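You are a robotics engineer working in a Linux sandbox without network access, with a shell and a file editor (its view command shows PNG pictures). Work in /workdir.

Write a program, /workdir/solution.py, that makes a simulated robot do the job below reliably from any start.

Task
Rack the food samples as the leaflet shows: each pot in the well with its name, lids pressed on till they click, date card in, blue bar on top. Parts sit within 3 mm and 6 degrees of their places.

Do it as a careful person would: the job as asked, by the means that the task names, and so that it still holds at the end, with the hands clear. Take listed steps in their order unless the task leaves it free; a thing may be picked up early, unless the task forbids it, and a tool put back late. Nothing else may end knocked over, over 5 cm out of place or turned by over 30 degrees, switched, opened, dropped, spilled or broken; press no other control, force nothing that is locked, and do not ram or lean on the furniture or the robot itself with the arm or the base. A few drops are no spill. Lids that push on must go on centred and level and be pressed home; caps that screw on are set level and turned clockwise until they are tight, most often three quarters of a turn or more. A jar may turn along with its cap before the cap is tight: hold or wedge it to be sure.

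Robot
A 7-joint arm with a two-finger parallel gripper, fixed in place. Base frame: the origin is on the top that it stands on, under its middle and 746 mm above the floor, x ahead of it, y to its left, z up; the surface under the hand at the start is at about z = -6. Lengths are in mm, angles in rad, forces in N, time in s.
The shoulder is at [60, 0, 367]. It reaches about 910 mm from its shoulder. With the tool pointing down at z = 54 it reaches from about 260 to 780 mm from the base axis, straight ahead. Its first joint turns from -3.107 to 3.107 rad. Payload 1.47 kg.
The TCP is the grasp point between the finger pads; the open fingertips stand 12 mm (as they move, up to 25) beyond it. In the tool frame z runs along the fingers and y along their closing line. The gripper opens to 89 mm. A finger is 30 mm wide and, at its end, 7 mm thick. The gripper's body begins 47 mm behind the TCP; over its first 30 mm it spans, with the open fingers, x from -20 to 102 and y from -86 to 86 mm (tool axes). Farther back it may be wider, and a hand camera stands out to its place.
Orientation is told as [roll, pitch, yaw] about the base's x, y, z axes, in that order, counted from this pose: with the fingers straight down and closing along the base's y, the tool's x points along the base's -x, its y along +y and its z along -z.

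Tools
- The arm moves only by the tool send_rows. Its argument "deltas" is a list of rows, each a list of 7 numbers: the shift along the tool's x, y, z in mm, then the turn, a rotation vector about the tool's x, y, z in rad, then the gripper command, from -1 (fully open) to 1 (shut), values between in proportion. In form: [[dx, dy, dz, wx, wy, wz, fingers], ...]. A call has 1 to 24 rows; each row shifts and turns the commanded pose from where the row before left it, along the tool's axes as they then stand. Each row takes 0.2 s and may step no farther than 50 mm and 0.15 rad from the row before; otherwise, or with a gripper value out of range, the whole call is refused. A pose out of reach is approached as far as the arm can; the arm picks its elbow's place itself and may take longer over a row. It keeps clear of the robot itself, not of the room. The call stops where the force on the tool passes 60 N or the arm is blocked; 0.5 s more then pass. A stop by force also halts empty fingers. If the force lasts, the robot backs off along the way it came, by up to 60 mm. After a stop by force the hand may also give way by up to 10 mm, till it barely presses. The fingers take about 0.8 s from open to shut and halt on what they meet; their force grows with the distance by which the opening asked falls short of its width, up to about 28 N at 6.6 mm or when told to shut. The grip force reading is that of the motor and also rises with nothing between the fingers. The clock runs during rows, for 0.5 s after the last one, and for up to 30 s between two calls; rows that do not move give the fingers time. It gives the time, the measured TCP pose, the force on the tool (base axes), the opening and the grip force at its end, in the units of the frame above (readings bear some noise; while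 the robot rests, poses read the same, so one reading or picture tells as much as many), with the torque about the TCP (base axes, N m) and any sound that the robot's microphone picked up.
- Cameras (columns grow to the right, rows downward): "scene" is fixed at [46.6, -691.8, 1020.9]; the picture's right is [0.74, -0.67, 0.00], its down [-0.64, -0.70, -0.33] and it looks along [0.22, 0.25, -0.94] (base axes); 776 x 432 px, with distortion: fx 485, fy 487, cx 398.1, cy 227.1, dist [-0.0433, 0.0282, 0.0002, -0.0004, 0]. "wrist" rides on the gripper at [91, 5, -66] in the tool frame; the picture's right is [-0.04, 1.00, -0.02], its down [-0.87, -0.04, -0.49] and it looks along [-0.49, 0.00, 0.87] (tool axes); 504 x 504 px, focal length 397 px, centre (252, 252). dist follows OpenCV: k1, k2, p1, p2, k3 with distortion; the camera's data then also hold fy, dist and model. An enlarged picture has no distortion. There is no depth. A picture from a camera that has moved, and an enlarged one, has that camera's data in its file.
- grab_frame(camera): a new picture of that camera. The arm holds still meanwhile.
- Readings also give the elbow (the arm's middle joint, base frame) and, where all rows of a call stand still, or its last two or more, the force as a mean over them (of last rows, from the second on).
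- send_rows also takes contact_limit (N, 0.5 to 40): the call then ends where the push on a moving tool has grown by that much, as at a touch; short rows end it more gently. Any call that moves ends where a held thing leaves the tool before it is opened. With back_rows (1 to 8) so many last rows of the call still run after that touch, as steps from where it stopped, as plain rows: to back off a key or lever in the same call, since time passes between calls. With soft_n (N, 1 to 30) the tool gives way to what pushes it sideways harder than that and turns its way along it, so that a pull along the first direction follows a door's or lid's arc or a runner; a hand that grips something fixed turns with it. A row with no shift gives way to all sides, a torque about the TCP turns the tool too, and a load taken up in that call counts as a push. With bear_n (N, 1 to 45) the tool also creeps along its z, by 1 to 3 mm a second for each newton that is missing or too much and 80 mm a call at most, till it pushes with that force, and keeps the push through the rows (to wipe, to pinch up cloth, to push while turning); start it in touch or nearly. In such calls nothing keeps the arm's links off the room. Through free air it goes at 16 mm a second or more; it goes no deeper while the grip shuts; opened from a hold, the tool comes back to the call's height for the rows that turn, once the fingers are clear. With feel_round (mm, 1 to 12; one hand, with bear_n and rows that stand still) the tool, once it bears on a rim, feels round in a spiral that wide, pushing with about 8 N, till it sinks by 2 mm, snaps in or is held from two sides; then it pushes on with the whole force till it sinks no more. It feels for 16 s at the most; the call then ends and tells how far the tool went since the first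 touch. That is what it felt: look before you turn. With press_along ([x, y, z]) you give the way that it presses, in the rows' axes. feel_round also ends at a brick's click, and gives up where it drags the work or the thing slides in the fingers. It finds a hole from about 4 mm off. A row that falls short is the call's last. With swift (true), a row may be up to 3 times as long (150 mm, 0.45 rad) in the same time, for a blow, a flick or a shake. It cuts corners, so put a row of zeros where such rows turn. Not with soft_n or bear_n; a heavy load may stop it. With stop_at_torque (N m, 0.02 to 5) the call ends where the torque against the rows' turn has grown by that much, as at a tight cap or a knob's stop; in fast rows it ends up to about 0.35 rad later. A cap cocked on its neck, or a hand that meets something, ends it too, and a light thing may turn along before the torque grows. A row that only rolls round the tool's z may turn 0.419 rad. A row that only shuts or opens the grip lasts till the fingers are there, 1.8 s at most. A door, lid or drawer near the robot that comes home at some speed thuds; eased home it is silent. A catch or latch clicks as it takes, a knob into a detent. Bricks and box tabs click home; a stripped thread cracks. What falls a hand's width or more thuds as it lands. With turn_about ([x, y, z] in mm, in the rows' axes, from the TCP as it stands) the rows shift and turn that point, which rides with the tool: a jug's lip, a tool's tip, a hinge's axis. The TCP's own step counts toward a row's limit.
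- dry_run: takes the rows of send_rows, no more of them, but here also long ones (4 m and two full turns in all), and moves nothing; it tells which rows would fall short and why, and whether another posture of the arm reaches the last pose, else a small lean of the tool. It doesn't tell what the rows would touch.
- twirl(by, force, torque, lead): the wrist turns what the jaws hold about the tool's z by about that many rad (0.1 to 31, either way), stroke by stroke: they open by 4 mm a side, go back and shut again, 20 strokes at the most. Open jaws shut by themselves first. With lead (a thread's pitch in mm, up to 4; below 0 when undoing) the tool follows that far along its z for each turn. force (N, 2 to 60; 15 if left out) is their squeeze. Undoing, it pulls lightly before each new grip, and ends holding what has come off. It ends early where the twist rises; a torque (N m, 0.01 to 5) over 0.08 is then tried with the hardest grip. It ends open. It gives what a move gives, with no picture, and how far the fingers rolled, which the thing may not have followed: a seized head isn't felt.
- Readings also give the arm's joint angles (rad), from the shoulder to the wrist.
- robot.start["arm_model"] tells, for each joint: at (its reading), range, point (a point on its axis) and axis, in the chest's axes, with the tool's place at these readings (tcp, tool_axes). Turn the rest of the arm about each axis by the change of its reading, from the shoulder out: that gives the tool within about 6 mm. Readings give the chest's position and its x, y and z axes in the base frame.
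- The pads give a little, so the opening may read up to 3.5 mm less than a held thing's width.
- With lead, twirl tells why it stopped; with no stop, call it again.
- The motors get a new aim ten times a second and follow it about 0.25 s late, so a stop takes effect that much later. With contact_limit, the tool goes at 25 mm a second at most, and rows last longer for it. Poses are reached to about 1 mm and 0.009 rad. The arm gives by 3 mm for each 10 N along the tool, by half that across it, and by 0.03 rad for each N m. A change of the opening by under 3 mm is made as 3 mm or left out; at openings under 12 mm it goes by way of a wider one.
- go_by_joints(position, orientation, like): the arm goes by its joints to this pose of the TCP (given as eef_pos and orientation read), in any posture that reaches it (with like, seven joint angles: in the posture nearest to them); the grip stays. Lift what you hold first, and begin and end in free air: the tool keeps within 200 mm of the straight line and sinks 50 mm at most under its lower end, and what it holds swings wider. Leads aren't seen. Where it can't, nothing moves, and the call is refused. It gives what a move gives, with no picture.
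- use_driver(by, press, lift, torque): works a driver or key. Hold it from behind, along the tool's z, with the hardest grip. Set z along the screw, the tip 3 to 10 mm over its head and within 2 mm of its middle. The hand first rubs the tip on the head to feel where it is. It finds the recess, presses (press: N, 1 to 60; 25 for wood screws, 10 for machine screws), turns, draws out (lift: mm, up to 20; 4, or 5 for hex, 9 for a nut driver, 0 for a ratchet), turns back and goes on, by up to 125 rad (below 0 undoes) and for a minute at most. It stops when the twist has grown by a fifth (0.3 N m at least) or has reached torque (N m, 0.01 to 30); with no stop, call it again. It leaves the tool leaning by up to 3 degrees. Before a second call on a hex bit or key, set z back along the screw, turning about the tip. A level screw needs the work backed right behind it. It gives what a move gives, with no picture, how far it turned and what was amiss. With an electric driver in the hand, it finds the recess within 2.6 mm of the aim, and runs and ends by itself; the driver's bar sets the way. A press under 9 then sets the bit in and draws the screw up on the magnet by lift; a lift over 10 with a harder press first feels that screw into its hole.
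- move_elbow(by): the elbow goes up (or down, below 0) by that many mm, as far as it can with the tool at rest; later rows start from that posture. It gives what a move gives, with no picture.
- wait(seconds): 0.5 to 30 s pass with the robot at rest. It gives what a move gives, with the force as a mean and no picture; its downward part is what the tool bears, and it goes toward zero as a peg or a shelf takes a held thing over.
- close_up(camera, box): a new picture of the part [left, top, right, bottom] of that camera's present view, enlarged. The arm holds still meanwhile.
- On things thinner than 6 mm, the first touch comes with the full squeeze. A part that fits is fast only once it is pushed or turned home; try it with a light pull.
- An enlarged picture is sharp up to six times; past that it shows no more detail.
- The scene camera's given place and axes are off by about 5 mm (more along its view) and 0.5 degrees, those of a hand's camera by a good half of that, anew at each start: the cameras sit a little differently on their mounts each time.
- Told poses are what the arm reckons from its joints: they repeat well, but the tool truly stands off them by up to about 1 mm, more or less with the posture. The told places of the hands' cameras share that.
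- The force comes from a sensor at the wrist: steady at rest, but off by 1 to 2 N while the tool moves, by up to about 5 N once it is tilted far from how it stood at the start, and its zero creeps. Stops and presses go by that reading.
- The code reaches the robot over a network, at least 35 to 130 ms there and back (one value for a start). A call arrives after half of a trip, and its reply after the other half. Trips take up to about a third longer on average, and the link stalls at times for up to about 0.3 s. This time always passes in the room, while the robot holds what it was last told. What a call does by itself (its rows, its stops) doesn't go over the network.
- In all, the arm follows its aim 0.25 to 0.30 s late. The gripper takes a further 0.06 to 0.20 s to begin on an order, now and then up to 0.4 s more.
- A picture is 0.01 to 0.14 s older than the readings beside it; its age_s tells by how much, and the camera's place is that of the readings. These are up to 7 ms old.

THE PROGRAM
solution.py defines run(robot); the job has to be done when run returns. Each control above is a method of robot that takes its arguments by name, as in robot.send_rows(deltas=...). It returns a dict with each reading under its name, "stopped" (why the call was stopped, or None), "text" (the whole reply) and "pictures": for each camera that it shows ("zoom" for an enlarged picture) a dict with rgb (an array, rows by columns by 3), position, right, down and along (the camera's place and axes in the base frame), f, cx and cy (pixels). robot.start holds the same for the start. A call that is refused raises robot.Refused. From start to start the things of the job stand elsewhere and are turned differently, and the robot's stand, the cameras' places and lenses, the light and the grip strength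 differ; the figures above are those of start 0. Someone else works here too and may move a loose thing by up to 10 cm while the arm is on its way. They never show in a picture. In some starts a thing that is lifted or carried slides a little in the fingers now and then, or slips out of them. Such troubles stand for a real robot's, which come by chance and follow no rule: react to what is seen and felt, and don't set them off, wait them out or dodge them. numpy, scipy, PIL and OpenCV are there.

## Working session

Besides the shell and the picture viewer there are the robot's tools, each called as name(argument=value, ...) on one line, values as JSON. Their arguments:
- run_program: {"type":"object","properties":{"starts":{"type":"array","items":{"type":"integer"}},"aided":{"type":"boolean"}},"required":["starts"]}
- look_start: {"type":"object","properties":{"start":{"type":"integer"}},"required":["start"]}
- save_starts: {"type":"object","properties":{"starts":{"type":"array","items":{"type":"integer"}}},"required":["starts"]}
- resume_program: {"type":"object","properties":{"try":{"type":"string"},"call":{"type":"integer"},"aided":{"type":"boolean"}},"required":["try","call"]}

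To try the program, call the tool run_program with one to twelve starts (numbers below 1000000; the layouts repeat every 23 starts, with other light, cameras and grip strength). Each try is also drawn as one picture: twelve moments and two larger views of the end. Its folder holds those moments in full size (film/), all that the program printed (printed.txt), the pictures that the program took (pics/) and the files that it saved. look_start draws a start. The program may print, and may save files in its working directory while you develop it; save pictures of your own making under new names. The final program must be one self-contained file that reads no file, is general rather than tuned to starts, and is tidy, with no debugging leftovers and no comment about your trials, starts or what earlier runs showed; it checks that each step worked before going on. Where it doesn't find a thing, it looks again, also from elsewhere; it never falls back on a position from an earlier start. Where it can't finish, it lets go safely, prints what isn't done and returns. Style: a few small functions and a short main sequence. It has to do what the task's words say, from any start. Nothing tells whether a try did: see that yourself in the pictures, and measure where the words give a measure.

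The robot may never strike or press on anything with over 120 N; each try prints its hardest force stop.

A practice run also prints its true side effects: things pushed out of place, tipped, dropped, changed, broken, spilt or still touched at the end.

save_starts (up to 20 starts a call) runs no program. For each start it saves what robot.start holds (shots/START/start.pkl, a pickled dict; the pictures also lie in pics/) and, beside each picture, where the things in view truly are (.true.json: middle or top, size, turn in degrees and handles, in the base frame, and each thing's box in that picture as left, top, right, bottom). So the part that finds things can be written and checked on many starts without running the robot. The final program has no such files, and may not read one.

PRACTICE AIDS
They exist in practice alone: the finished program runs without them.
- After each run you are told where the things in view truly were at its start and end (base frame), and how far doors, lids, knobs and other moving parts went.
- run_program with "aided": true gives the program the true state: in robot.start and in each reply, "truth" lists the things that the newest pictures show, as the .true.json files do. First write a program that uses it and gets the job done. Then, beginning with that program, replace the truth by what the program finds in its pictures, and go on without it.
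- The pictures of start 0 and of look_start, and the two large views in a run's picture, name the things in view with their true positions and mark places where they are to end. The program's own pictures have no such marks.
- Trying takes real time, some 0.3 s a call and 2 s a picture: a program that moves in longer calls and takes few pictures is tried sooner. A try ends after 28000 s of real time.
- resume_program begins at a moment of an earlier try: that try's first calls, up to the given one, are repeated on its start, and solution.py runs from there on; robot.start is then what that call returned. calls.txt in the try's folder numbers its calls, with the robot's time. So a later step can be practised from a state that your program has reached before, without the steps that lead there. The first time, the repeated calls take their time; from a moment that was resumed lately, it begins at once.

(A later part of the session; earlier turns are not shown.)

```bash
cd /workdir/dev; cat mk.sh; wc -l src/*.py; cat src/a_motion.py src/b_camera.py
```

```text
#!/bin/sh
# mk.sh [final] : builds solution.py (with the debug wrapper unless "final")
cd /workdir/dev
if [ "$1" = final ]; then cat src/*.py | grep -v '# DEV$' > ../solution.py; else cat src/*.py dbg.py > ../solution.py; fi
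python3 -m py_compile ../solution.py && wc -l ../solution.py
  208 src/a_motion.py
  155 src/b_camera.py
  220 src/c_things.py
  220 src/d_find.py
  230 src/e_plan.py
  171 src/f_bench.py
  316 src/g_task.py
 1520 total
"""Racks the food samples: pots into their wells, lids clicked on, date card in, keeper bar on top.

Lengths are in mm. A pose of the hand is (x, y, z, heading, pitch): the hand camera stands out toward
the heading, the fingers lean that way by the pitch, and their closing line is always level.
"""
from dataclasses import dataclass, field, replace
from itertools import combinations, product

import cv2
import numpy as np
from scipy import ndimage
from scipy.optimize import least_squares, linear_sum_assignment
from scipy.sparse.csgraph import dijkstra
from scipy.spatial import cKDTree
from scipy.spatial.transform import Rotation

# ---------------------------------------------------------------- the robot

SHOULDER = np.array([60.0, 0.0, 367.0])
WRIST_BACK, WRIST_ASIDE = 247.0, 76.0
WRIST_NEAR, WRIST_FAR = 165.0, 644.0
FULL_OPEN = 88.9
MAX_SPIN = 2.7
QUARTER = np.pi / 2
UP = np.array([0.0, 0.0, 1.0])


class Trouble(Exception):
    """A step did not work."""


def wrap(angle):
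    return (angle + np.pi) % (2 * np.pi) - np.pi


def nearest_turn(yaw, near):
    """The yaw or its opposite, whichever is nearer to another."""
    return near + wrap(2 * (yaw - near)) / 2


def way(angle):
    return np.stack([np.cos(angle), np.sin(angle), 0 * angle], -1)


def turn(yaw, pitch=0.0, roll=0.0):
    angles = np.stack(np.broadcast_arrays(roll, pitch, yaw), -1)
    return Rotation.from_euler("xyz", angles.reshape(-1, 3)).as_matrix().reshape(*angles.shape, 3)


def axes(pose):
    """The tool's axes (columns) at one pose or at many."""
    return turn(pose[..., 3], -pose[..., 4], np.pi)


def bearing(point):
    """Distance and direction from the arm's first joint."""
    x, y = point[..., 0] - SHOULDER[0], point[..., 1]
    return np.hypot(x, y), np.arctan2(y, x)


def spin(pose):
    """How far the last joint stands from the middle of its range."""
    return wrap(pose[..., 3] - bearing(pose)[1])


def wrist(pose):
    return pose[..., :3] - WRIST_BACK * axes(pose)[..., 2]


def stretch(pose):
    """The distance from the shoulder to the end of the forearm."""
    along, arm = axes(pose)[..., 2], wrist(pose) - SHOULDER
    ahead = np.sum(arm * along, -1)
    aside = np.linalg.norm(arm - ahead[..., None] * along, axis=-1)
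    return np.hypot(ahead, aside - WRIST_ASIDE)


def shifted(pose, step):
    return pose + step @ np.eye(3, 5)


def raised_to(pose, height):
    return shifted(pose, (height - pose[2]) * UP)


def backed(pose, distance):
    return shifted(pose, -distance * axes(pose)[..., 2])


def sweep(start, end, count=20):
    """Poses from start to end round the base, the last joint keeping off its stop."""
    ends = [np.r_[bearing(p), p[2], spin(p), p[4]] for p in (start, end)]
    reach, angle, z, twist, pitch = np.linspace(*ends, count).T
    return np.c_[SHOULDER[0] + reach * np.cos(angle), reach * np.sin(angle), z, angle + twist, pitch]


class Arm:
    """Turns poses into rows and keeps the last readings."""

    def __init__(self, robot):
        self.robot = robot
        self.width = FULL_OPEN
        self.sounds = ""
        self.note(robot.start, resync=True)

    def note(self, reply, resync=False):
        self.reply = reply
        self.sounds += str(reply.get("heard", ""))
        self.at = np.array(reply["eef_pos"], float)
        self.axes = turn(*reply["orientation"][::-1]) @ np.diag([-1.0, 1.0, -1.0])
        if resync:
            self.aim, self.aim_axes = self.at, self.axes
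        elif reply["stopped"]:
            self.aim = self.at
            self.trust_axes(0.0 if "measured" in reply["stopped"] else 0.015)
        return reply["stopped"]

    @property
    def pose(self):
        yaw, pitch, _ = Rotation.from_matrix(self.axes).as_euler("ZYX")
        return np.r_[self.at, yaw, -pitch]

    @property
    def holds(self):
        return self.reply["opening"] > self.width + (1.5 if self.width else 0.2)

    @property
    def is_twisted(self):
        """Whether the elbow has drifted aside or the wrist has turned over."""
        joints = np.abs(self.reply["joint angles"])
        return joints[2] > 0.9 or joints[4] > 1.2

    def short_of(self, pose):
        return np.linalg.norm(self.at - pose[:3])

    def row(self, step=(0, 0, 0), twist=(0, 0, 0)):
        return [float(v) for v in (*step, *twist, 1 - 2 * self.width / FULL_OPEN)]

    def rows_to(self, poses, pace):
        """The rows through these poses, and the aim after each."""
        rows, aims, at, now = [], [], self.aim, self.aim_axes
        for pose in np.atleast_2d(poses):
            step, twist = pose[:3] - at, Rotation.from_matrix(now.T @ axes(pose)).as_rotvec()
            count = 1 + int(max(np.linalg.norm(step) / pace, np.linalg.norm(twist) / 0.145))
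            for _ in range(count):
                rows.append(self.row(now.T @ step / count, twist / count))
                at, now = at + step / count, now @ Rotation.from_rotvec(twist / count).as_matrix()
                aims.append((at, now))
        return rows, aims

    def send(self, poses, pace=40.0, **options):
        """Moves through the poses; gives the reason of a stop, if there was one."""
        rows, aims = self.rows_to(poses, pace)
        for first in range(0, len(rows), 24):
            self.aim, self.aim_axes = aims[first:first + 24][-1]
            if self.note(self.robot.send_rows(deltas=rows[first:first + 24], **options)) or self.short_of(self.aim) > 20:
                break
        return self.reply["stopped"]

    def move(self, poses, pace=40.0):
        """A move through free air, which has to arrive."""
        goal = np.atleast_2d(poses)[-1]
        if not self.send(poses, pace) and 3 < self.short_of(goal) < 30:
            self.rest()
            self.send(goal, pace)
        if self.reply["stopped"] or self.short_of(goal) > 6:
            raise Trouble(f"the hand did not arrive ({self.note(self.reply, resync=True) or 'out of reach'})")

    def touch(self, pose, force=3.0, pace=4.0):
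        """Goes gently toward the pose and tells whether it met something."""
        return bool(self.send(pose, pace, contact_limit=force))

    def stay(self, count=1, **options):
        return self.note(self.robot.send_rows(deltas=[self.row()] * count, **options))

    def rest(self):
        """Lets the arm settle in free air, where it shows how true the reckoned aim is."""
        self.stay()
        self.aim = self.aim + (self.at - self.aim) * np.where(np.abs(self.at - self.aim) > 1.2, 1.0, 0.3)
        self.trust_axes(0.012)

    def trust_axes(self, limit):
        if np.abs(self.axes - self.aim_axes).max() > limit:
            self.aim_axes = self.axes

    def feel_round(self):
        """Bears down lightly and feels round for a seat."""
        self.stay(3, bear_n=6, feel_round=4, press_along=(-UP @ self.axes).tolist())
        self.note(self.reply, resync=True)

    def grip(self, width):
        """Sets the fingers and gives the opening that they came to."""
        self.width = min(width, FULL_OPEN)
        self.stay()
        return self.reply["opening"]

    def unwind(self, pose):
        """Goes to a pose in free air in the plain posture, elbow up, or else as near to it as it can."""
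        like = [float(bearing(pose)[1]), 0.0, 0.0, 1.8, 0.0, 1.0, float(-spin(pose))]
        angles = Rotation.from_matrix(axes(pose) @ np.diag([-1.0, 1.0, -1.0])).as_euler("xyz")
        try:
            reply = self.robot.go_by_joints(position=pose[:3].tolist(), orientation=angles.tolist(), like=like)
        except self.robot.Refused:
            self.send(sweep(self.pose, pose)[1:])
            return self.note(self.reply, resync=True)
        self.aim, self.aim_axes = pose[:3], axes(pose)
        self.note(reply)


# ---------------------------------------------------------------- pictures

PLAN_STEP = 2.0


def fingertip(opening):
    """How far the fingertips stand beyond the TCP; they swing on links of 55 mm."""
    return np.sqrt(55.0 ** 2 - (opening / 2 - 9) ** 2) - 30


def ramp(value, low, high):
    return np.clip((value - low) / (high - low), 0, 1)


class View:
    """A picture of the hand camera. mount corrects its told place (mm) and axes (mrad)."""

    def __init__(self, picture, tool_axes, opening, mount, white):
        self.picture, self.tool_axes = picture, tool_axes
        self.rgb = np.float32(picture["rgb"] / white)
        self.remount(mount)
        self.clear = self.beside_fingers(opening)

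    def remount(self, mount):
        told = np.stack([self.picture[key] for key in ("right", "down", "along")], 1)
        self.eye = self.picture["position"] + self.tool_axes @ mount[:3]
        self.axes = told @ Rotation.from_rotvec(mount[3:] / 1000).as_matrix()

    def beside_fingers(self, opening):
        mask = np.ones(self.rgb.shape[:2], np.uint8)
        for side in (-1, 1):
            corners = [(x, side * (opening / 2 + y), fingertip(opening) - back) for x in (-18, 18)
                       for y, back in ((-2, -3), (10, -3), (-2, 55), (40, 55))]
            pixels = self.project(self.picture["tcp"] + corners @ self.tool_axes.T)
            cv2.fillConvexPoly(mask, cv2.convexHull(pixels.astype(np.int32)), 0)
        return mask

    def project(self, points):
        local = (points - self.eye) @ self.axes
        middle = np.array([self.picture["cx"], self.picture["cy"]]) - 0.5
        return middle + self.picture["f"] * local[..., :2] / np.maximum(local[..., 2:], 1.0)

    def read(self, pixels):
        """The colours at a table of pixels, and which of them are in plain sight."""
        pixels = np.clip(pixels, -9, 9999).astype(np.float32)
        return (cv2.remap(self.rgb, pixels, None, cv2.INTER_LINEAR, borderMode=cv2.BORDER_REPLICATE),
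                cv2.remap(self.clear, pixels, None, cv2.INTER_NEAREST) > 0)

    def colours(self, points):
        rgb, seen = self.read(self.project(points).reshape(-1, points.shape[-2], 2))
        return rgb.reshape(points.shape), seen.reshape(points.shape[:-1])

    def plan(self, height):
        """The picture laid onto the level plane at this height: points, colours, what is in sight."""
        far = (height - self.eye[2]) / min(self.axes[2, 2], -0.3)
        line = np.arange(-0.7 * far - 40, 0.7 * far + 40, PLAN_STEP)
        x, y, _ = self.eye + far * self.axes[:, 2]
        points = np.stack(np.meshgrid(x + line, y + line, height), -1)[:, :, 0]
        return (points, *self.colours(points))

    def edges(self, outline, reach, contrast):
        """Looks across an outline for the picture's edges: their pixels, normals and which were found."""
        points, along, outward = outline
        pixels = self.project(points)
        normal = (self.project(points + along) - pixels)[:, ::-1] * [1, -1]
        normal /= np.linalg.norm(normal, axis=1, keepdims=True) + 1e-9
        normal[np.sum((self.project(points + outward) - pixels) * normal, 1) < 0] *= -1
        scale = self.picture["f"] / np.median(np.linalg.norm(points - self.eye, axis=1))
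        steps = np.arange(-1, 1.001, 0.25 / max(reach * scale, 2)) * max(reach * scale, 2)
        line = pixels[:, None] + steps[:, None] * normal[:, None]
        aside = normal[:, None, ::-1] * [1, -1]
        inner, outer = (np.mean([self.read(line + side * normal[:, None] + k * aside)[0] for k in (-1, 0, 1)], 0)
                        for side in (-1, 1))
        strength = ndimage.gaussian_filter1d(contrast(inner, outer), 2, axis=1, mode="nearest")
        best = np.argmax(strength * (1 - 0.3 * (steps / steps[0]) ** 2), 1)
        rows = np.arange(len(best))
        seen = self.read(line)[1].all(1)
        found = seen & (strength[rows, best] > 1) & (best > 0) & (best < len(steps) - 1)
        return line[rows, best], normal, found, seen


def tones(rgb):
    """Hue in degrees, saturation and brightness."""
    hsv = cv2.cvtColor(np.float32(rgb).reshape(-1, 1, 3), cv2.COLOR_RGB2HSV).reshape(np.shape(rgb))
    return np.moveaxis(hsv, -1, 0)


def tint(hue, saturation):
    """A colour as a point of the colour wheel."""
    return saturation * np.exp(1j * np.radians(hue))


def any_step(inner, outer):
    return np.linalg.norm(np.log((outer + 15) / (inner + 15)), axis=-1) / 0.06


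def dark_inside(inner, outer):
    return np.log((outer.mean(-1) + 60) / (inner.mean(-1) + 60)) / 0.04


def light_inside(inner, outer):
    return dark_inside(outer, inner)


def pale_inside(inner, outer):
    return (tones(outer + 10)[1] - tones(inner + 10)[1]) / 0.05


def tinted(*weights):
    """A contrast for things whose red, green and blue stand out from the ground with these weights."""
    return lambda inner, outer: np.log((inner + 25) / (outer + 25)) @ weights


def circle(middle, radius, angles=np.linspace(0, 2 * np.pi, 36, endpoint=False)):
    """A level circle as an outline: points, directions along it and directions outward."""
    return np.stack([middle + radius * way(angles), way(angles + np.pi / 2), way(angles)])


def stroke(start, end, outward, count=10):
    start, end = np.array(start, float), np.array(end, float)
    points = start + np.linspace(0.08, 0.92, count)[:, None] * (end - start)
    return np.stack(np.broadcast_arrays(points, (end - start) / np.linalg.norm(end - start), outward))


def oblong(middle, a, b, counts=(12, 3)):
    """The outline of a rectangle with the half sides a and b (vectors)."""
    middle, a, b = np.array(middle, float), np.array(a, float), np.array(b, float)
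    return np.hstack([stroke(middle + v - u, middle + v + u, v / np.linalg.norm(v), n)
                      for u, w, n in ((a, b, counts[0]), (b, a, counts[1])) for v in (w, -w)])


def fit(views, model, guess, leeway, reaches):
    """Moves a model's numbers till its outlines lie on the pictures' edges.

    model(numbers, view) gives (outline, contrast) pairs; reaches are the search widths of the rounds.
    Gives the numbers and the share of the visible outline that matches.
    """
    guess = numbers = np.array(guess, float)
    for reach in reaches:
        marks = [[view.edges(outline, reach, contrast) for outline, contrast in model(numbers, view)] for view in views]

        def misses(values):
            return np.concatenate([[]] + [np.sum((view.project(outline[0]) - pixels) * normal, 1)[found]
                                          for view, parts in zip(views, marks)
                                          for (outline, _), (pixels, normal, found, _) in zip(model(values, view), parts)])

        def costs(values):
            miss, width = misses(values), max(0.6, reach / 3)
            return np.r_[np.sign(miss) * np.sqrt(np.log1p((miss / width) ** 2)), (values - guess) / leeway]

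        numbers = least_squares(costs, numbers, x_scale=leeway, max_nfev=15, ftol=1e-4).x
    visible = sum(part[3].sum() for parts in marks for part in parts)
    return numbers, np.sum(np.abs(misses(numbers)) < 1.5) / max(visible, 20)
```

```bash
cd /workdir/dev; cat src/c_things.py src/d_find.py
```

```text
# ---------------------------------------------------------------- the things
# Shapes are given for a rack whose wells are 58 mm apart; all parts share the rack's scale.
# A thing's own frame has its origin under its middle; x runs along the rack and the card, and across the bar.

FOODS = ("stew", "rice", "peas", "beetroot", "custard")
ROUND = ("pot", "lid")
WELL_PITCH, WELL_RADIUS, BLOCK_TOP = 58.0, 20.7, 34.0
SLOT = np.array([0.0, 45.0, 36.0])
WELLS = np.array([[WELL_PITCH * i, 0.0, BLOCK_TOP] for i in range(-2, 3)])
STRIPS = WELLS + [0.0, -38.5, -26.5]
LEAFLET_LEAN = 0.505

# Boxes with rounded corners: x, y, half length, half width, corner radius, bottom, top.
HOLDER = (0, 45, 36.4, 9, 0, 5.8, 36)
SOLIDS = {
    "pot": [(0, 0, 0, 0, 21, 0, 56)],
    "lid": [(0, 0, 0, 0, 24.4, 0, 13.5)],
    "card": [(0, 0, 28, 1.5, 0, 0, 110)],
    "stand": [(0, 0, 40, 22, 0, 0, 24)],
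    "bar": [(0, 0, 16, 170, 0, 0, 9), (0, 0, 0, 0, 12, 0, 31)],
    "rack": [(0, -2, 172, 60, 0, 0, 6), (0, 0, 147, 30, 0, 0, 34), HOLDER,
             (-158, 0, 0, 0, 7, 0, 89), (158, 0, 0, 0, 7, 0, 89)],
    "leaflet": [(0, 0, 210, 4, 0, 0, 297)],
    "wall": [(0, 710, 2000, 500, 0, -500, 2000)],
    "robot": [(-3, 48, 138, 173, 0, 68, 100), (0, 0, 0, 0, 105, -20, 100), (60, 0, 0, 0, 70, 100, 430),
              (-110, 180, 0, 0, 40, 100, 1200)],
}
# How a thing is held: its width, the height of the grip on it, and how far the fingertips reach below that.
GRIPS = {"pot": (42.0, 49.5, 19.0), "lid": (48.7, 8.0, 5.5), "card": (3.0, 94.0, 18.0), "bar": (24.0, 21.0, 8.5)}
# How far it may slide down between the fingers and still be held.
HANGS = {"pot": 25.0, "lid": 11.0, "card": 32.0, "bar": 18.0}


@dataclass(eq=False)
class Thing:
    name: str
    foot: np.ndarray
    yaw: float = 0.0
    scale: float = 1.0
    pitch: float = 0.0
    roll: float = 0.0
    fallen: bool = False
    contents: list = field(default_factory=list)

    @property
    def kind(self):
        return "pot" if self.name in FOODS else self.name

    @property
    def has_sides(self):
        return self.kind not in ROUND or self.pitch != 0

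    @property
    def axes(self):
        return turn(self.yaw, self.pitch, self.roll)

    @property
    def middle(self):
        return self.at(SOLIDS[self.kind][0][6] / 2 * UP)

    def at(self, points):
        return self.foot + self.scale * np.asarray(points) @ self.axes.T

    def local(self, points):
        return (points - self.foot) @ self.axes / self.scale

    def outline(self, *parts):
        outline = np.hstack(parts)
        return np.stack([self.at(outline[0]), *(outline[1:] @ self.axes.T)])

    def nudged(self, change):
        """A copy that is moved along its own x, y, z and turned by yaw, pitch and roll."""
        yaw, pitch, roll = np.add([self.yaw, self.pitch, self.roll], change[3:])
        return Thing(self.name, self.foot + turn(self.yaw) @ change[:3], yaw, self.scale, pitch, roll)

    def contents_at(self, place):
        """Where its contents are if it stands at that place."""
        return [replace(part, foot=place.at(self.local(part.foot)), yaw=part.yaw + place.yaw - self.yaw)
                for part in self.contents]

    def settle(self, place):
        for part, moved in zip(self.contents + [self], self.contents_at(place) + [place]):
            part.foot, part.yaw, part.pitch = moved.foot, moved.yaw, QUARTER * round(moved.pitch / QUARTER)

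    def distance(self, points):
        """How far the points are from the thing; below zero inside it."""
        boxes, local = np.array(SOLIDS[self.kind]), self.local(points)[..., None, :]
        off = np.abs(local[..., :2] - boxes[:, :2]) - boxes[:, 2:4]
        beside = beyond(off[..., 0], off[..., 1]) - boxes[:, 4]
        over = np.maximum(boxes[:, 5] - local[..., 2], local[..., 2] - boxes[:, 6])
        return self.scale * beyond(beside, over).min(-1)


def card_in(stand, rack):
    """The card in its stand, turned as little as can be from the rack."""
    return Thing("card", stand.at([0, 0, 3.85]), nearest_turn(stand.yaw, rack.yaw), stand.scale)


def beyond(a, b):
    return np.hypot(np.maximum(a, 0), np.maximum(b, 0)) + np.minimum(np.maximum(a, b), 0)


def box_outline(eye, box):
    """The silhouette of a box as seen from the eye."""
    x, y, length, width, _, bottom, top = box
    middle, half = np.array([x, y, (top + bottom) / 2]), np.array([length, width, (top - bottom) / 2])
    faces = np.vstack([np.eye(3), -np.eye(3)])
    shown = faces @ (eye - middle) > np.abs(faces) @ half
    strokes = []
    for front, back in product(faces[shown], faces[~shown]):
        edge, along = middle + (front + back) * half, np.cross(front, back) * half
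        if along.any():
            strokes.append(stroke(edge - along, edge + along, front + back, 3 + int(np.abs(along).max() / 4)))
    return np.hstack(strokes)


def drum_outline(eye, heights, radii):
    """The silhouette of a round thing: its flanks, and the far side of an end that is in sight or else its near side."""
    facing, half = np.arctan2(eye[1], eye[0]), np.arccos(min(radii[0] / np.hypot(*eye[:2]), 1))
    spread = np.linspace(-0.95, 0.95, 20)
    near, far = facing + half * spread[1:-1], facing + np.pi + (np.pi - half) * spread
    parts = [circle(heights[0] * UP, radii[0], far if eye[2] < heights[0] else near),
             circle(heights[-1] * UP, radii[-1], far if eye[2] > heights[-1] else near)]
    for side in way(facing + np.array([-half, half])):
        low, high = (radii[i] * side + heights[i] * UP for i in (0, 1))
        parts.append(stroke(low, high, side, int(heights[1] / 4)))
    return np.hstack(parts if half > 0.3 else parts[1:2])


BLOCK_EDGES = oblong([0, 0, BLOCK_TOP], [146.8, 0, 0], [0, 30, 0], (40, 12))
PLATE_EDGES = oblong([0, -1.5, 5.8], [172, 0, 0], [0, 59.6, 0], (30, 14))
STRIP_EDGES = np.hstack([oblong(strip, [26.5, 0, 0], [0, 3.3, 0], (3, 3)) for strip in STRIPS])
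SLOT_EDGES = oblong(SLOT, [29, 0, 0], [0, 2.3, 0], (12, 3))
WELL_EDGES = np.hstack([circle(well, WELL_RADIUS) for well in WELLS])
LEAFLET_EDGES = oblong([0, 0, 150], [210, 0, 0], [0, 0, 148], (12, 10))
BAR_EDGES = oblong([0, 0, 9], [0, 170, 0], [15.8, 0, 0], (18, 8))
FOOD_EDGE = circle(40.3 * UP, 18.3)
RED, BLUE = tinted(10, -10, 0), tinted(-10, 0, 10)


def outlines(thing, view):
    """The edges that a thing shows in a view, in its own frame, each with its kind of contrast."""
    eye = thing.local(view.eye)
    if thing.kind == "rack":
        return [(WELL_EDGES, dark_inside), (SLOT_EDGES, dark_inside), (BLOCK_EDGES, any_step),
                (box_outline(eye, HOLDER), BLUE), (STRIP_EDGES, dark_inside), (PLATE_EDGES, any_step)]
    if thing.kind == "pot":
        food = FOOD_EDGE[:, FOOD_EDGE[2] @ eye * np.sign(eye[2] - 40) < 10]
        return [(drum_outline(eye, (1, 42, 55.8), (19.6, 19.6, 20.3)), any_step), (food, any_step)]
    if thing.kind == "lid":
        return [(drum_outline(eye, (0, 13.2), (24.2, 23.8)), RED)]
    if thing.kind == "leaflet":
        return [(LEAFLET_EDGES, any_step)]
    if thing.kind == "bar":
        return [(BAR_EDGES, BLUE), (drum_outline(eye, (9, 29), (11.8, 11.8)), any_step)]
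    box = box_outline(eye, SOLIDS[thing.kind][0])
    if thing.kind == "stand":
        card = box_outline(eye, (0, 0, 28, 1.5, 0, 24, 114))
        return [(box[:, in_sight(thing.at(box[0]), view, [card_in(thing, thing)])], any_step), (card, pale_inside)]
    return [(box, light_inside)]


def in_sight(points, view, others):
    """Which points no other thing hides from the camera."""
    rays = points + np.geomspace(0.025, 0.7, 30)[:, None, None] * (view.eye - points)
    return np.all([np.ones(len(points))] + [other.distance(rays).min(0) > 1 for other in others], 0)


def refine(thing, views, leeway, reaches=(6, 4, 2, 1.2), hiding=()):
    """Fits a thing to the pictures, within a leeway for its x, y, z, yaw, pitch and roll."""
    shapes = {view: [(shape[:, seen], contrast) for shape, contrast in outlines(thing, view)
                     if (seen := in_sight(thing.at(shape[0]), view, hiding)).any()] for view in views}
    free = np.eye(6)[np.nonzero(leeway)]

    def model(values, view):
        moved = thing.nudged(values @ free)
        return [(moved.outline(shape), contrast) for shape, contrast in shapes[view]]

    values, match = fit(views, model, np.zeros(len(free)), free @ leeway, reaches)
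    return thing.nudged(values @ free), match


def best_fit(thing, views, leeway, reaches, hiding):
    """Fits a thing that rests on its foot. The card may lean either way, and it misleads the first guess at its stand."""
    leans = (-0.055, 0.0, 0.055) if thing.kind in ("card", "stand") else (0.0,)
    offsets = (-16, -8, 0, 8, 16) if thing.kind == "stand" else (0,)
    return max((refine(thing.nudged([0, offset + 12 * lean, 0, 0, 0, lean]), views, (*leeway, 0, leans[-1] / 2), reaches, hiding)
                for offset, lean in product(offsets, leans)), key=lambda pair: pair[1])


def held_lid(lid, view):
    """Fits a lid between the fingers, against which its flanks show well."""
    view.clear[:] = 1
    return refine(lid, [view], (2, 0.7, 4, 0, 0, 0), (4, 2, 1))[0]


def held_card(card, view):
    """Fits the card between the fingers. It is seen edge on, and the two corners of that edge tell how far it has slid."""
    card = refine(card, [view], (0, 1, 0, 0, 0, 0.02), (3, 2, 1))[0]
    slides = np.mgrid[-7:7:0.2, 0:1, -34:3:0.2].reshape(3, -1).T
    score = -(slides[:, 0] / (1.2 - 0.04 * slides[:, 2])) ** 2
    for height, outward, swing in ((0, -1.5, 1.0), (110, 0.4, 0.5)):
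        corner = slides * [swing, 0, 1] + np.array([[[27.8, y, height]] for y in (-0.6, 0, 0.6)])
        score += light_inside(*(view.colours(card.at(corner + side * outward * UP))[0].mean(0) for side in (-1, 1)))
    return refine(replace(card, foot=card.at(slides[np.argmax(score)])), [view], (0, 1, 0, 0, 0, 0.02), (2, 1))[0]


def calibrate(views, rack):
    """Fits the rack and the camera's mount together to views from several sides."""
    def model(values, view):
        view.remount(values[5:])
        moved = Thing("rack", values[:3], *values[3:5])
        return [(moved.outline(shape), contrast) for shape, contrast in outlines(moved, view)]

    leeway, values = [20, 20, 20, 0.1, 0.1, 3, 3, 3, 5, 5, 5], [*rack.foot, rack.yaw, rack.scale]
    values, _ = fit(views, lambda *case: model(*case)[:1], values + [0] * 6, leeway, (14, 10, 6))
    values, match = fit(views, lambda *case: model(*case)[:3], [*values[:5]] + [0] * 6, leeway, (6, 4, 3, 1.5, 1.5))
    return Thing("rack", values[:3], *values[3:5]), values[5:], match


# ---------------------------------------------------------------- finding things

# What a thing shows from above: the outline of its top, and the turns to try it in.
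TOPS = {
    "pot": (FOOD_EDGE, [0.0]),
    "lid": (circle(13.2 * UP, 24.3), [0.0]),
    "stand": (oblong([0, 0, 24], [40, 0, 0], [0, 22, 0], (20, 12)), np.arange(0, np.pi, 0.13)),
    "bar": (oblong([0, 0, 9], [0, 170, 0], [16, 0, 0], (30, 12)), np.arange(0, np.pi, 0.05)),
    "rack": (PLATE_EDGES, np.arange(0, np.pi, 0.025)),
}
CARD_FACE = oblong([0, 0, 72], [22, 0, 0], [0, 0, 20], (6, 6))[0]
# The look of that top and its spread: hue, saturation, mottling, and brightness and redness against the table.
LOOKS = {
    "stew": ((24, 0.82, 0.45, -0.35, 0.15), (5, 0.12, 0.10, 0.25, 0.05)),
    "rice": ((43, 0.20, 0.12, 0.10, -0.07), (10, 0.07, 0.05, 0.25, 0.10)),
    "peas": ((95, 0.82, 0.35, -0.50, -0.15), (10, 0.18, 0.15, 0.35, 0.05)),
    "beetroot": ((-25, 0.78, 0.45, -0.55, 0.15), (12, 0.20, 0.25, 0.30, 0.05)),
    "custard": ((48, 0.90, 0.04, 0.38, 0.05), (5, 0.12, 0.05, 0.20, 0.15)),
    "lid": ((4, 0.90, 0.02, 0.33, 0.15), (8, 0.15, 0.06, 0.35, 0.05)),
    "stand": ((34, 0.72, 0.10, 0.00, 0.10), (9, 0.15, 0.40, 0.35, 0.15)),
    "bar": ((215, 0.88, 0.05, 0.25, -0.15), (8, 0.15, 0.20, 0.50, 0.05)),
    "rack": ((0, 0.05, 0.30, 0.00, -0.10), (999, 0.15, 0.50, 0.80, 0.15)),
}
# The hue and saturation that a round thing shows from the side.
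SIDES = {"stew": (24, 0.32), "rice": (80, 0.06), "peas": (103, 0.41), "beetroot": (-18, 0.32), "custard": (50, 0.58),
         "lid": (4, 0.85)}
# What the score of a sighting and the match of the whole outline have to add up to.
SURE = 1.15


def mean_over(image, seen, kernel):
    """The mean of the visible part under a kernel, and the share that is visible."""
    kernel, seen = np.float32(kernel) / np.sum(kernel), np.float32(seen)
    share = cv2.filter2D(seen, -1, kernel, borderType=cv2.BORDER_CONSTANT)
    total = cv2.filter2D(np.float32(image) * seen, -1, kernel, borderType=cv2.BORDER_CONSTANT)
    return total / np.maximum(share, 1e-3), share


def ring(inner, outer):
    line = np.arange(-(outer // PLAN_STEP), outer // PLAN_STEP + 1) * PLAN_STEP
    radius = np.hypot(*np.meshgrid(line, line))
    return (radius >= inner) & (radius <= outer)


def peaks(score, least):
    """Places of the local maxima, best first."""
    places = np.argwhere((score > least) & (score == ndimage.maximum_filter(score, 15)))
    return sorted(map(tuple, places), key=lambda place: -score[place])[:80]


def spot_rack(view):
    """Looks for five dark wells in a row, with the blue card holder behind them."""
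    points, rgb, seen = view.plan(BLOCK_TOP - 6)
    light = np.log(rgb.min(-1) + 20)
    inside, share = mean_over(light, seen, ring(0, 15))
    hollow = (mean_over(light, seen, ring(23, 28))[0] - inside) * (share > 0.9)
    best, rack = 0.25, None
    for first, last in combinations(peaks(hollow, 0.25), 2):
        span = points[last] - points[first]
        scale = np.linalg.norm(span) / (4 * WELL_PITCH)
        row = hollow[tuple(np.linspace(first, last, 9).round().astype(int).T)]
        score = min(row[::2].min(), row[::2].min() - row[1::2].max())
        if not 0.8 < scale < 1.2 or score < best:
            continue
        for yaw in np.arctan2(span[1], span[0]) + np.array([0, np.pi]):
            guess = Thing("rack", points[first] + span / 2 - BLOCK_TOP * scale * UP, yaw, scale)
            red, _, blue = view.colours(guess.at(SLOT_EDGES[0]))[0].mean(0)
            if blue > 1.5 * red:
                best, rack = score, guess
    return rack


def spot_leaflet(views, rack):
    """Tries the white sheet in all places behind the rack."""
    grid = np.mgrid[-300:301:15, 60:380:10, -0.5:0.51:0.06].reshape(3, -1).T
    feet, axes_ = rack.at(grid * [1, 1, 0]), turn(rack.yaw + grid[:, 2], 0.0, -LEAFLET_LEAN)
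    inner, outer = (feet[:, None] + rack.scale * (LEAFLET_EDGES[0] + off * LEAFLET_EDGES[2]) @ axes_.swapaxes(1, 2)
                    for off in (-11, 11))
    score = np.zeros(len(grid))
    for view in views:
        (paper, seen), (ground, seen_too) = view.colours(inner), view.colours(outer)
        score += np.sum((ramp(tones(ground)[1], 0.1, 0.25) - ramp(tones(paper)[1], 0.1, 0.25)) * (seen & seen_too), 1)
    best = np.argmax(score)
    leaflet = Thing("leaflet", feet[best], rack.yaw + grid[best, 2], rack.scale, roll=-LEAFLET_LEAN)
    return refine(leaflet, views, (10, 10, 0, 0.05, 0, 0.02), (12, 8, 4))[0]


def outline_scores(rgb, seen, outline, yaws):
    """How well a level outline fits the edges of a plan at each place, and in which turn."""
    light = np.log(rgb + 15)
    slope = np.sum((cv2.Sobel(light, -1, 1, 0) + 1j * cv2.Sobel(light, -1, 0, 1)) ** 2, -1)
    slope *= ndimage.binary_erosion(seen) / (np.abs(slope) + 0.15)
    half = int(np.linalg.norm(outline[0, :, :2], axis=1).max() / PLAN_STEP) + 1
    slope = np.pad(np.dstack([slope.real, slope.imag]).astype(np.float32), [(half, half), (half, half), (0, 0)])
    scores = []
    for yaw in yaws:
        points, _, outward = outline @ turn(yaw).T
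        columns, rows = np.round(points[:, :2].T / PLAN_STEP).astype(int) + half
        kernel = np.zeros((2 * half + 1, 2 * half + 1, 2), np.float32)
        np.add.at(kernel, (rows, columns), way(2 * np.arctan2(outward[:, 1], outward[:, 0]))[:, :2] / len(rows))
        scores.append(cv2.matchTemplate(slope, kernel, cv2.TM_CCORR))
    return np.max(scores, 0), np.take(yaws, np.argmax(scores, 0))


def unlikeness(view, thing):
    """How far the colours at a thing's place are from those that it should have."""
    points, _, outward = TOPS[thing.kind][0]
    inside = view.colours(thing.at(np.vstack([points - depth * outward for depth in (4, 7, 11)])))[0] + 1
    table = np.median(view.colours(thing.at(points + 14 * outward))[0], 0) + 1
    colour = inside.mean(0) if thing.kind == "pot" else np.median(inside, 0)
    hue, saturation, value = tones(colour)
    usual, spread = np.array(LOOKS[thing.name])
    redness = np.clip(np.log(colour[0] / colour[1] * table[1] / table[0]), -0.15, 0.15)
    off = [hue, saturation, inside.mean(1).std() / inside.mean(), np.log(value / table.max()), redness] - usual
    off[0] = (off[0] + 180) % 360 - 180
    paper = tones(np.median(view.colours(thing.at(CARD_FACE))[0], 0))[1] if thing.kind == "stand" else 0.0
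    return np.sum((off / spread) ** 2) + (max(paper - 0.18, 0) / 0.05) ** 2


def upright_sightings(view, rack, kind):
    """Things of this kind that seem to stand on the table in this view: score, thing and the outline of its top."""
    outline, yaws = TOPS[kind]
    top = rack.scale * outline[0, 0, 2]
    points, rgb, seen = view.plan(rack.foot[2] + top)
    scores, turns = outline_scores(rgb, seen, outline * rack.scale, yaws)
    for place, name in product(peaks(scores, 0.36), FOODS if kind == "pot" else [kind]):
        thing = Thing(name, points[place] - top * UP, nearest_turn(turns[place], rack.yaw), rack.scale)
        yield scores[place] - 0.03 * unlikeness(view, thing), thing, thing.at(outline[0])


def lying_sightings(view, rack, kind, earlier):
    """The same for round things that have fallen on their sides since some earlier views.

    The even colour of the food tells a pot's lower end; its clear upper end may not show at all.
    """
    radius, _, height = np.array(SOLIDS[kind][0][4:]) * [0.96, 1, 1]
    outline = oblong([0, 0, 0], [height / 2, 0, 0], [0, radius, 0], (int(height / 3), 10))
    points, rgb, seen = view.plan(rack.foot[2] + rack.scale * radius)
    scores, turns = outline_scores(rgb, seen, outline * rack.scale, np.arange(0, np.pi, 0.13))
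    for place, name, flip, back in product(peaks(scores, 0.3), FOODS if kind == "pot" else [kind], (0, np.pi), (0.5, 0.25)):
        yaw = turns[place] + flip
        thing = Thing(name, points[place] - back * rack.scale * height * way(yaw), yaw, rack.scale, QUARTER)
        angles = np.arctan2(*thing.local(view.eye)[1::-1]) + np.linspace(-0.7, 0.7, 9)
        bands = thing.at([circle(share * height * UP, radius, angles)[0] for share in (0.16, 0.34)])
        low, high = np.median(view.colours(bands)[0], 1)
        off = np.hypot(abs(tint(*tones(low)[:2]) - tint(*SIDES[name])) / 0.07, any_step(low, high) / 2)
        if off < 4 and has_changed(bands[0], low, earlier):
            yield scores[place] - 0.03 * off ** 2, thing, points[place] + outline[0] @ turn(yaw).T


def perched_sightings(view, rack):
    """The same for lids that lie loose on the racked pots."""
    sightings_ = upright_sightings(view, replace(rack, foot=rack.at(66 * UP)), "lid")
    return [(score, lid, top) for score, lid, top in sightings_ if np.all(np.abs(rack.local(lid.foot)[:2]) < (140, 24))]


def has_changed(points, colour, earlier):
    """Whether these points had another colour in all the earlier views that show them."""
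    steps = [any_step(np.median(rgb, 0), colour) for rgb, seen in (view.colours(points) for view in earlier) if seen.all()]
    return min(steps, default=0) > 3


def sightings(view, rack, kind, others, earlier):
    """The likely sightings that are in plain sight and on no known thing, each with its score."""
    lying = lying_sightings(view, rack, kind, earlier) if earlier and kind in ROUND else []
    perched = perched_sightings(view, rack) if earlier and kind == "lid" else []
    for score, thing, top in (*upright_sightings(view, rack, kind), *lying, *perched):
        if (score > 0.28 and view.colours(top)[1].mean() > (0.7 if kind in ("bar", "rack") else 0.5)
                and all(other.distance(np.linspace(top.mean(0), view.eye, 80)).min() > 4 for other in others)):
            yield score, thing


def best_first(pair):
    return -pair[0]


def spot(views, rack, kind, others, expected=(), earlier=()):
    """The things of a kind in these views, surest first.

    others are known things, which may hide them; expected are more guesses to try, each with its score.
    """
    pairs = [*expected, *(pair for view in views for pair in sightings(view, rack, kind, others, earlier))]
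    guesses, found, things = [], [], []
    for score, guess in sorted(pairs, key=best_first):
        if all(other.name != guess.name or np.linalg.norm(other.at(SLOT) - guess.at(SLOT)) > 8 for other in guesses):
            hiding = others + (rack.contents_at(guess) + [guess]) * (kind == "rack")
            thing, match = best_fit(guess, views, (8, 8, 0, 0.15 * guess.has_sides), (10, 6, 3, 1.5), hiding)
            thing.score = (round(float(score), 2), round(float(match), 2))  # DEV
            guesses.append(guess)
            found.append((score + match, thing))
    for score, thing in sorted(found, key=best_first):
        if score > SURE and all(other.distance(thing.foot) > 10 for other in things):
            things.append(thing)
    return things


def is_hollow(view, lid):
    """Whether a lid shows its shaded inner wall, and so lies upside down."""
    inner, rim = (view.colours(lid.at(circle(13.2 * UP, radius)[0]))[0].sum(1) for radius in (18.5, 22.8))
    L("  -> hollow", _f(np.percentile(inner / rim, [10, 25, 50]), 2))  # DEV
    return np.percentile(inner / rim, 25) < 0.66


def white_of(view, rack):
    """The colour cast, from the rack's white block."""
    between = (WELLS[:-1] + WELLS[1:]) / 2 + np.array([[[0, y, 0]] for y in (-22, -15, 15, 22)])
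    white = np.median(view.colours(rack.at(between))[0], (0, 1))
    return white / white.mean()


def read_strips(views, rack, white):
    """The food that each well is for, by the colour strip at its name."""
    view = min(views, key=lambda view: max(rack.local(view.eye)[1], -30) - 99 * view.colours(rack.at(STRIPS))[1].sum())
    points = STRIPS[:, None] + np.linspace(-20, 20, 9)[:, None] * [1, 0, 0]
    hue, saturation, _ = tones(np.median(view.colours(rack.at(points))[0], 1) / white)
    usual = np.array([LOOKS[food][0] for food in FOODS])
    apart = tint(hue, saturation)[:, None] - tint(*usual.T[:2])
    return [FOODS[i] for i in linear_sum_assignment(np.abs(apart) ** 2)[1]]
```

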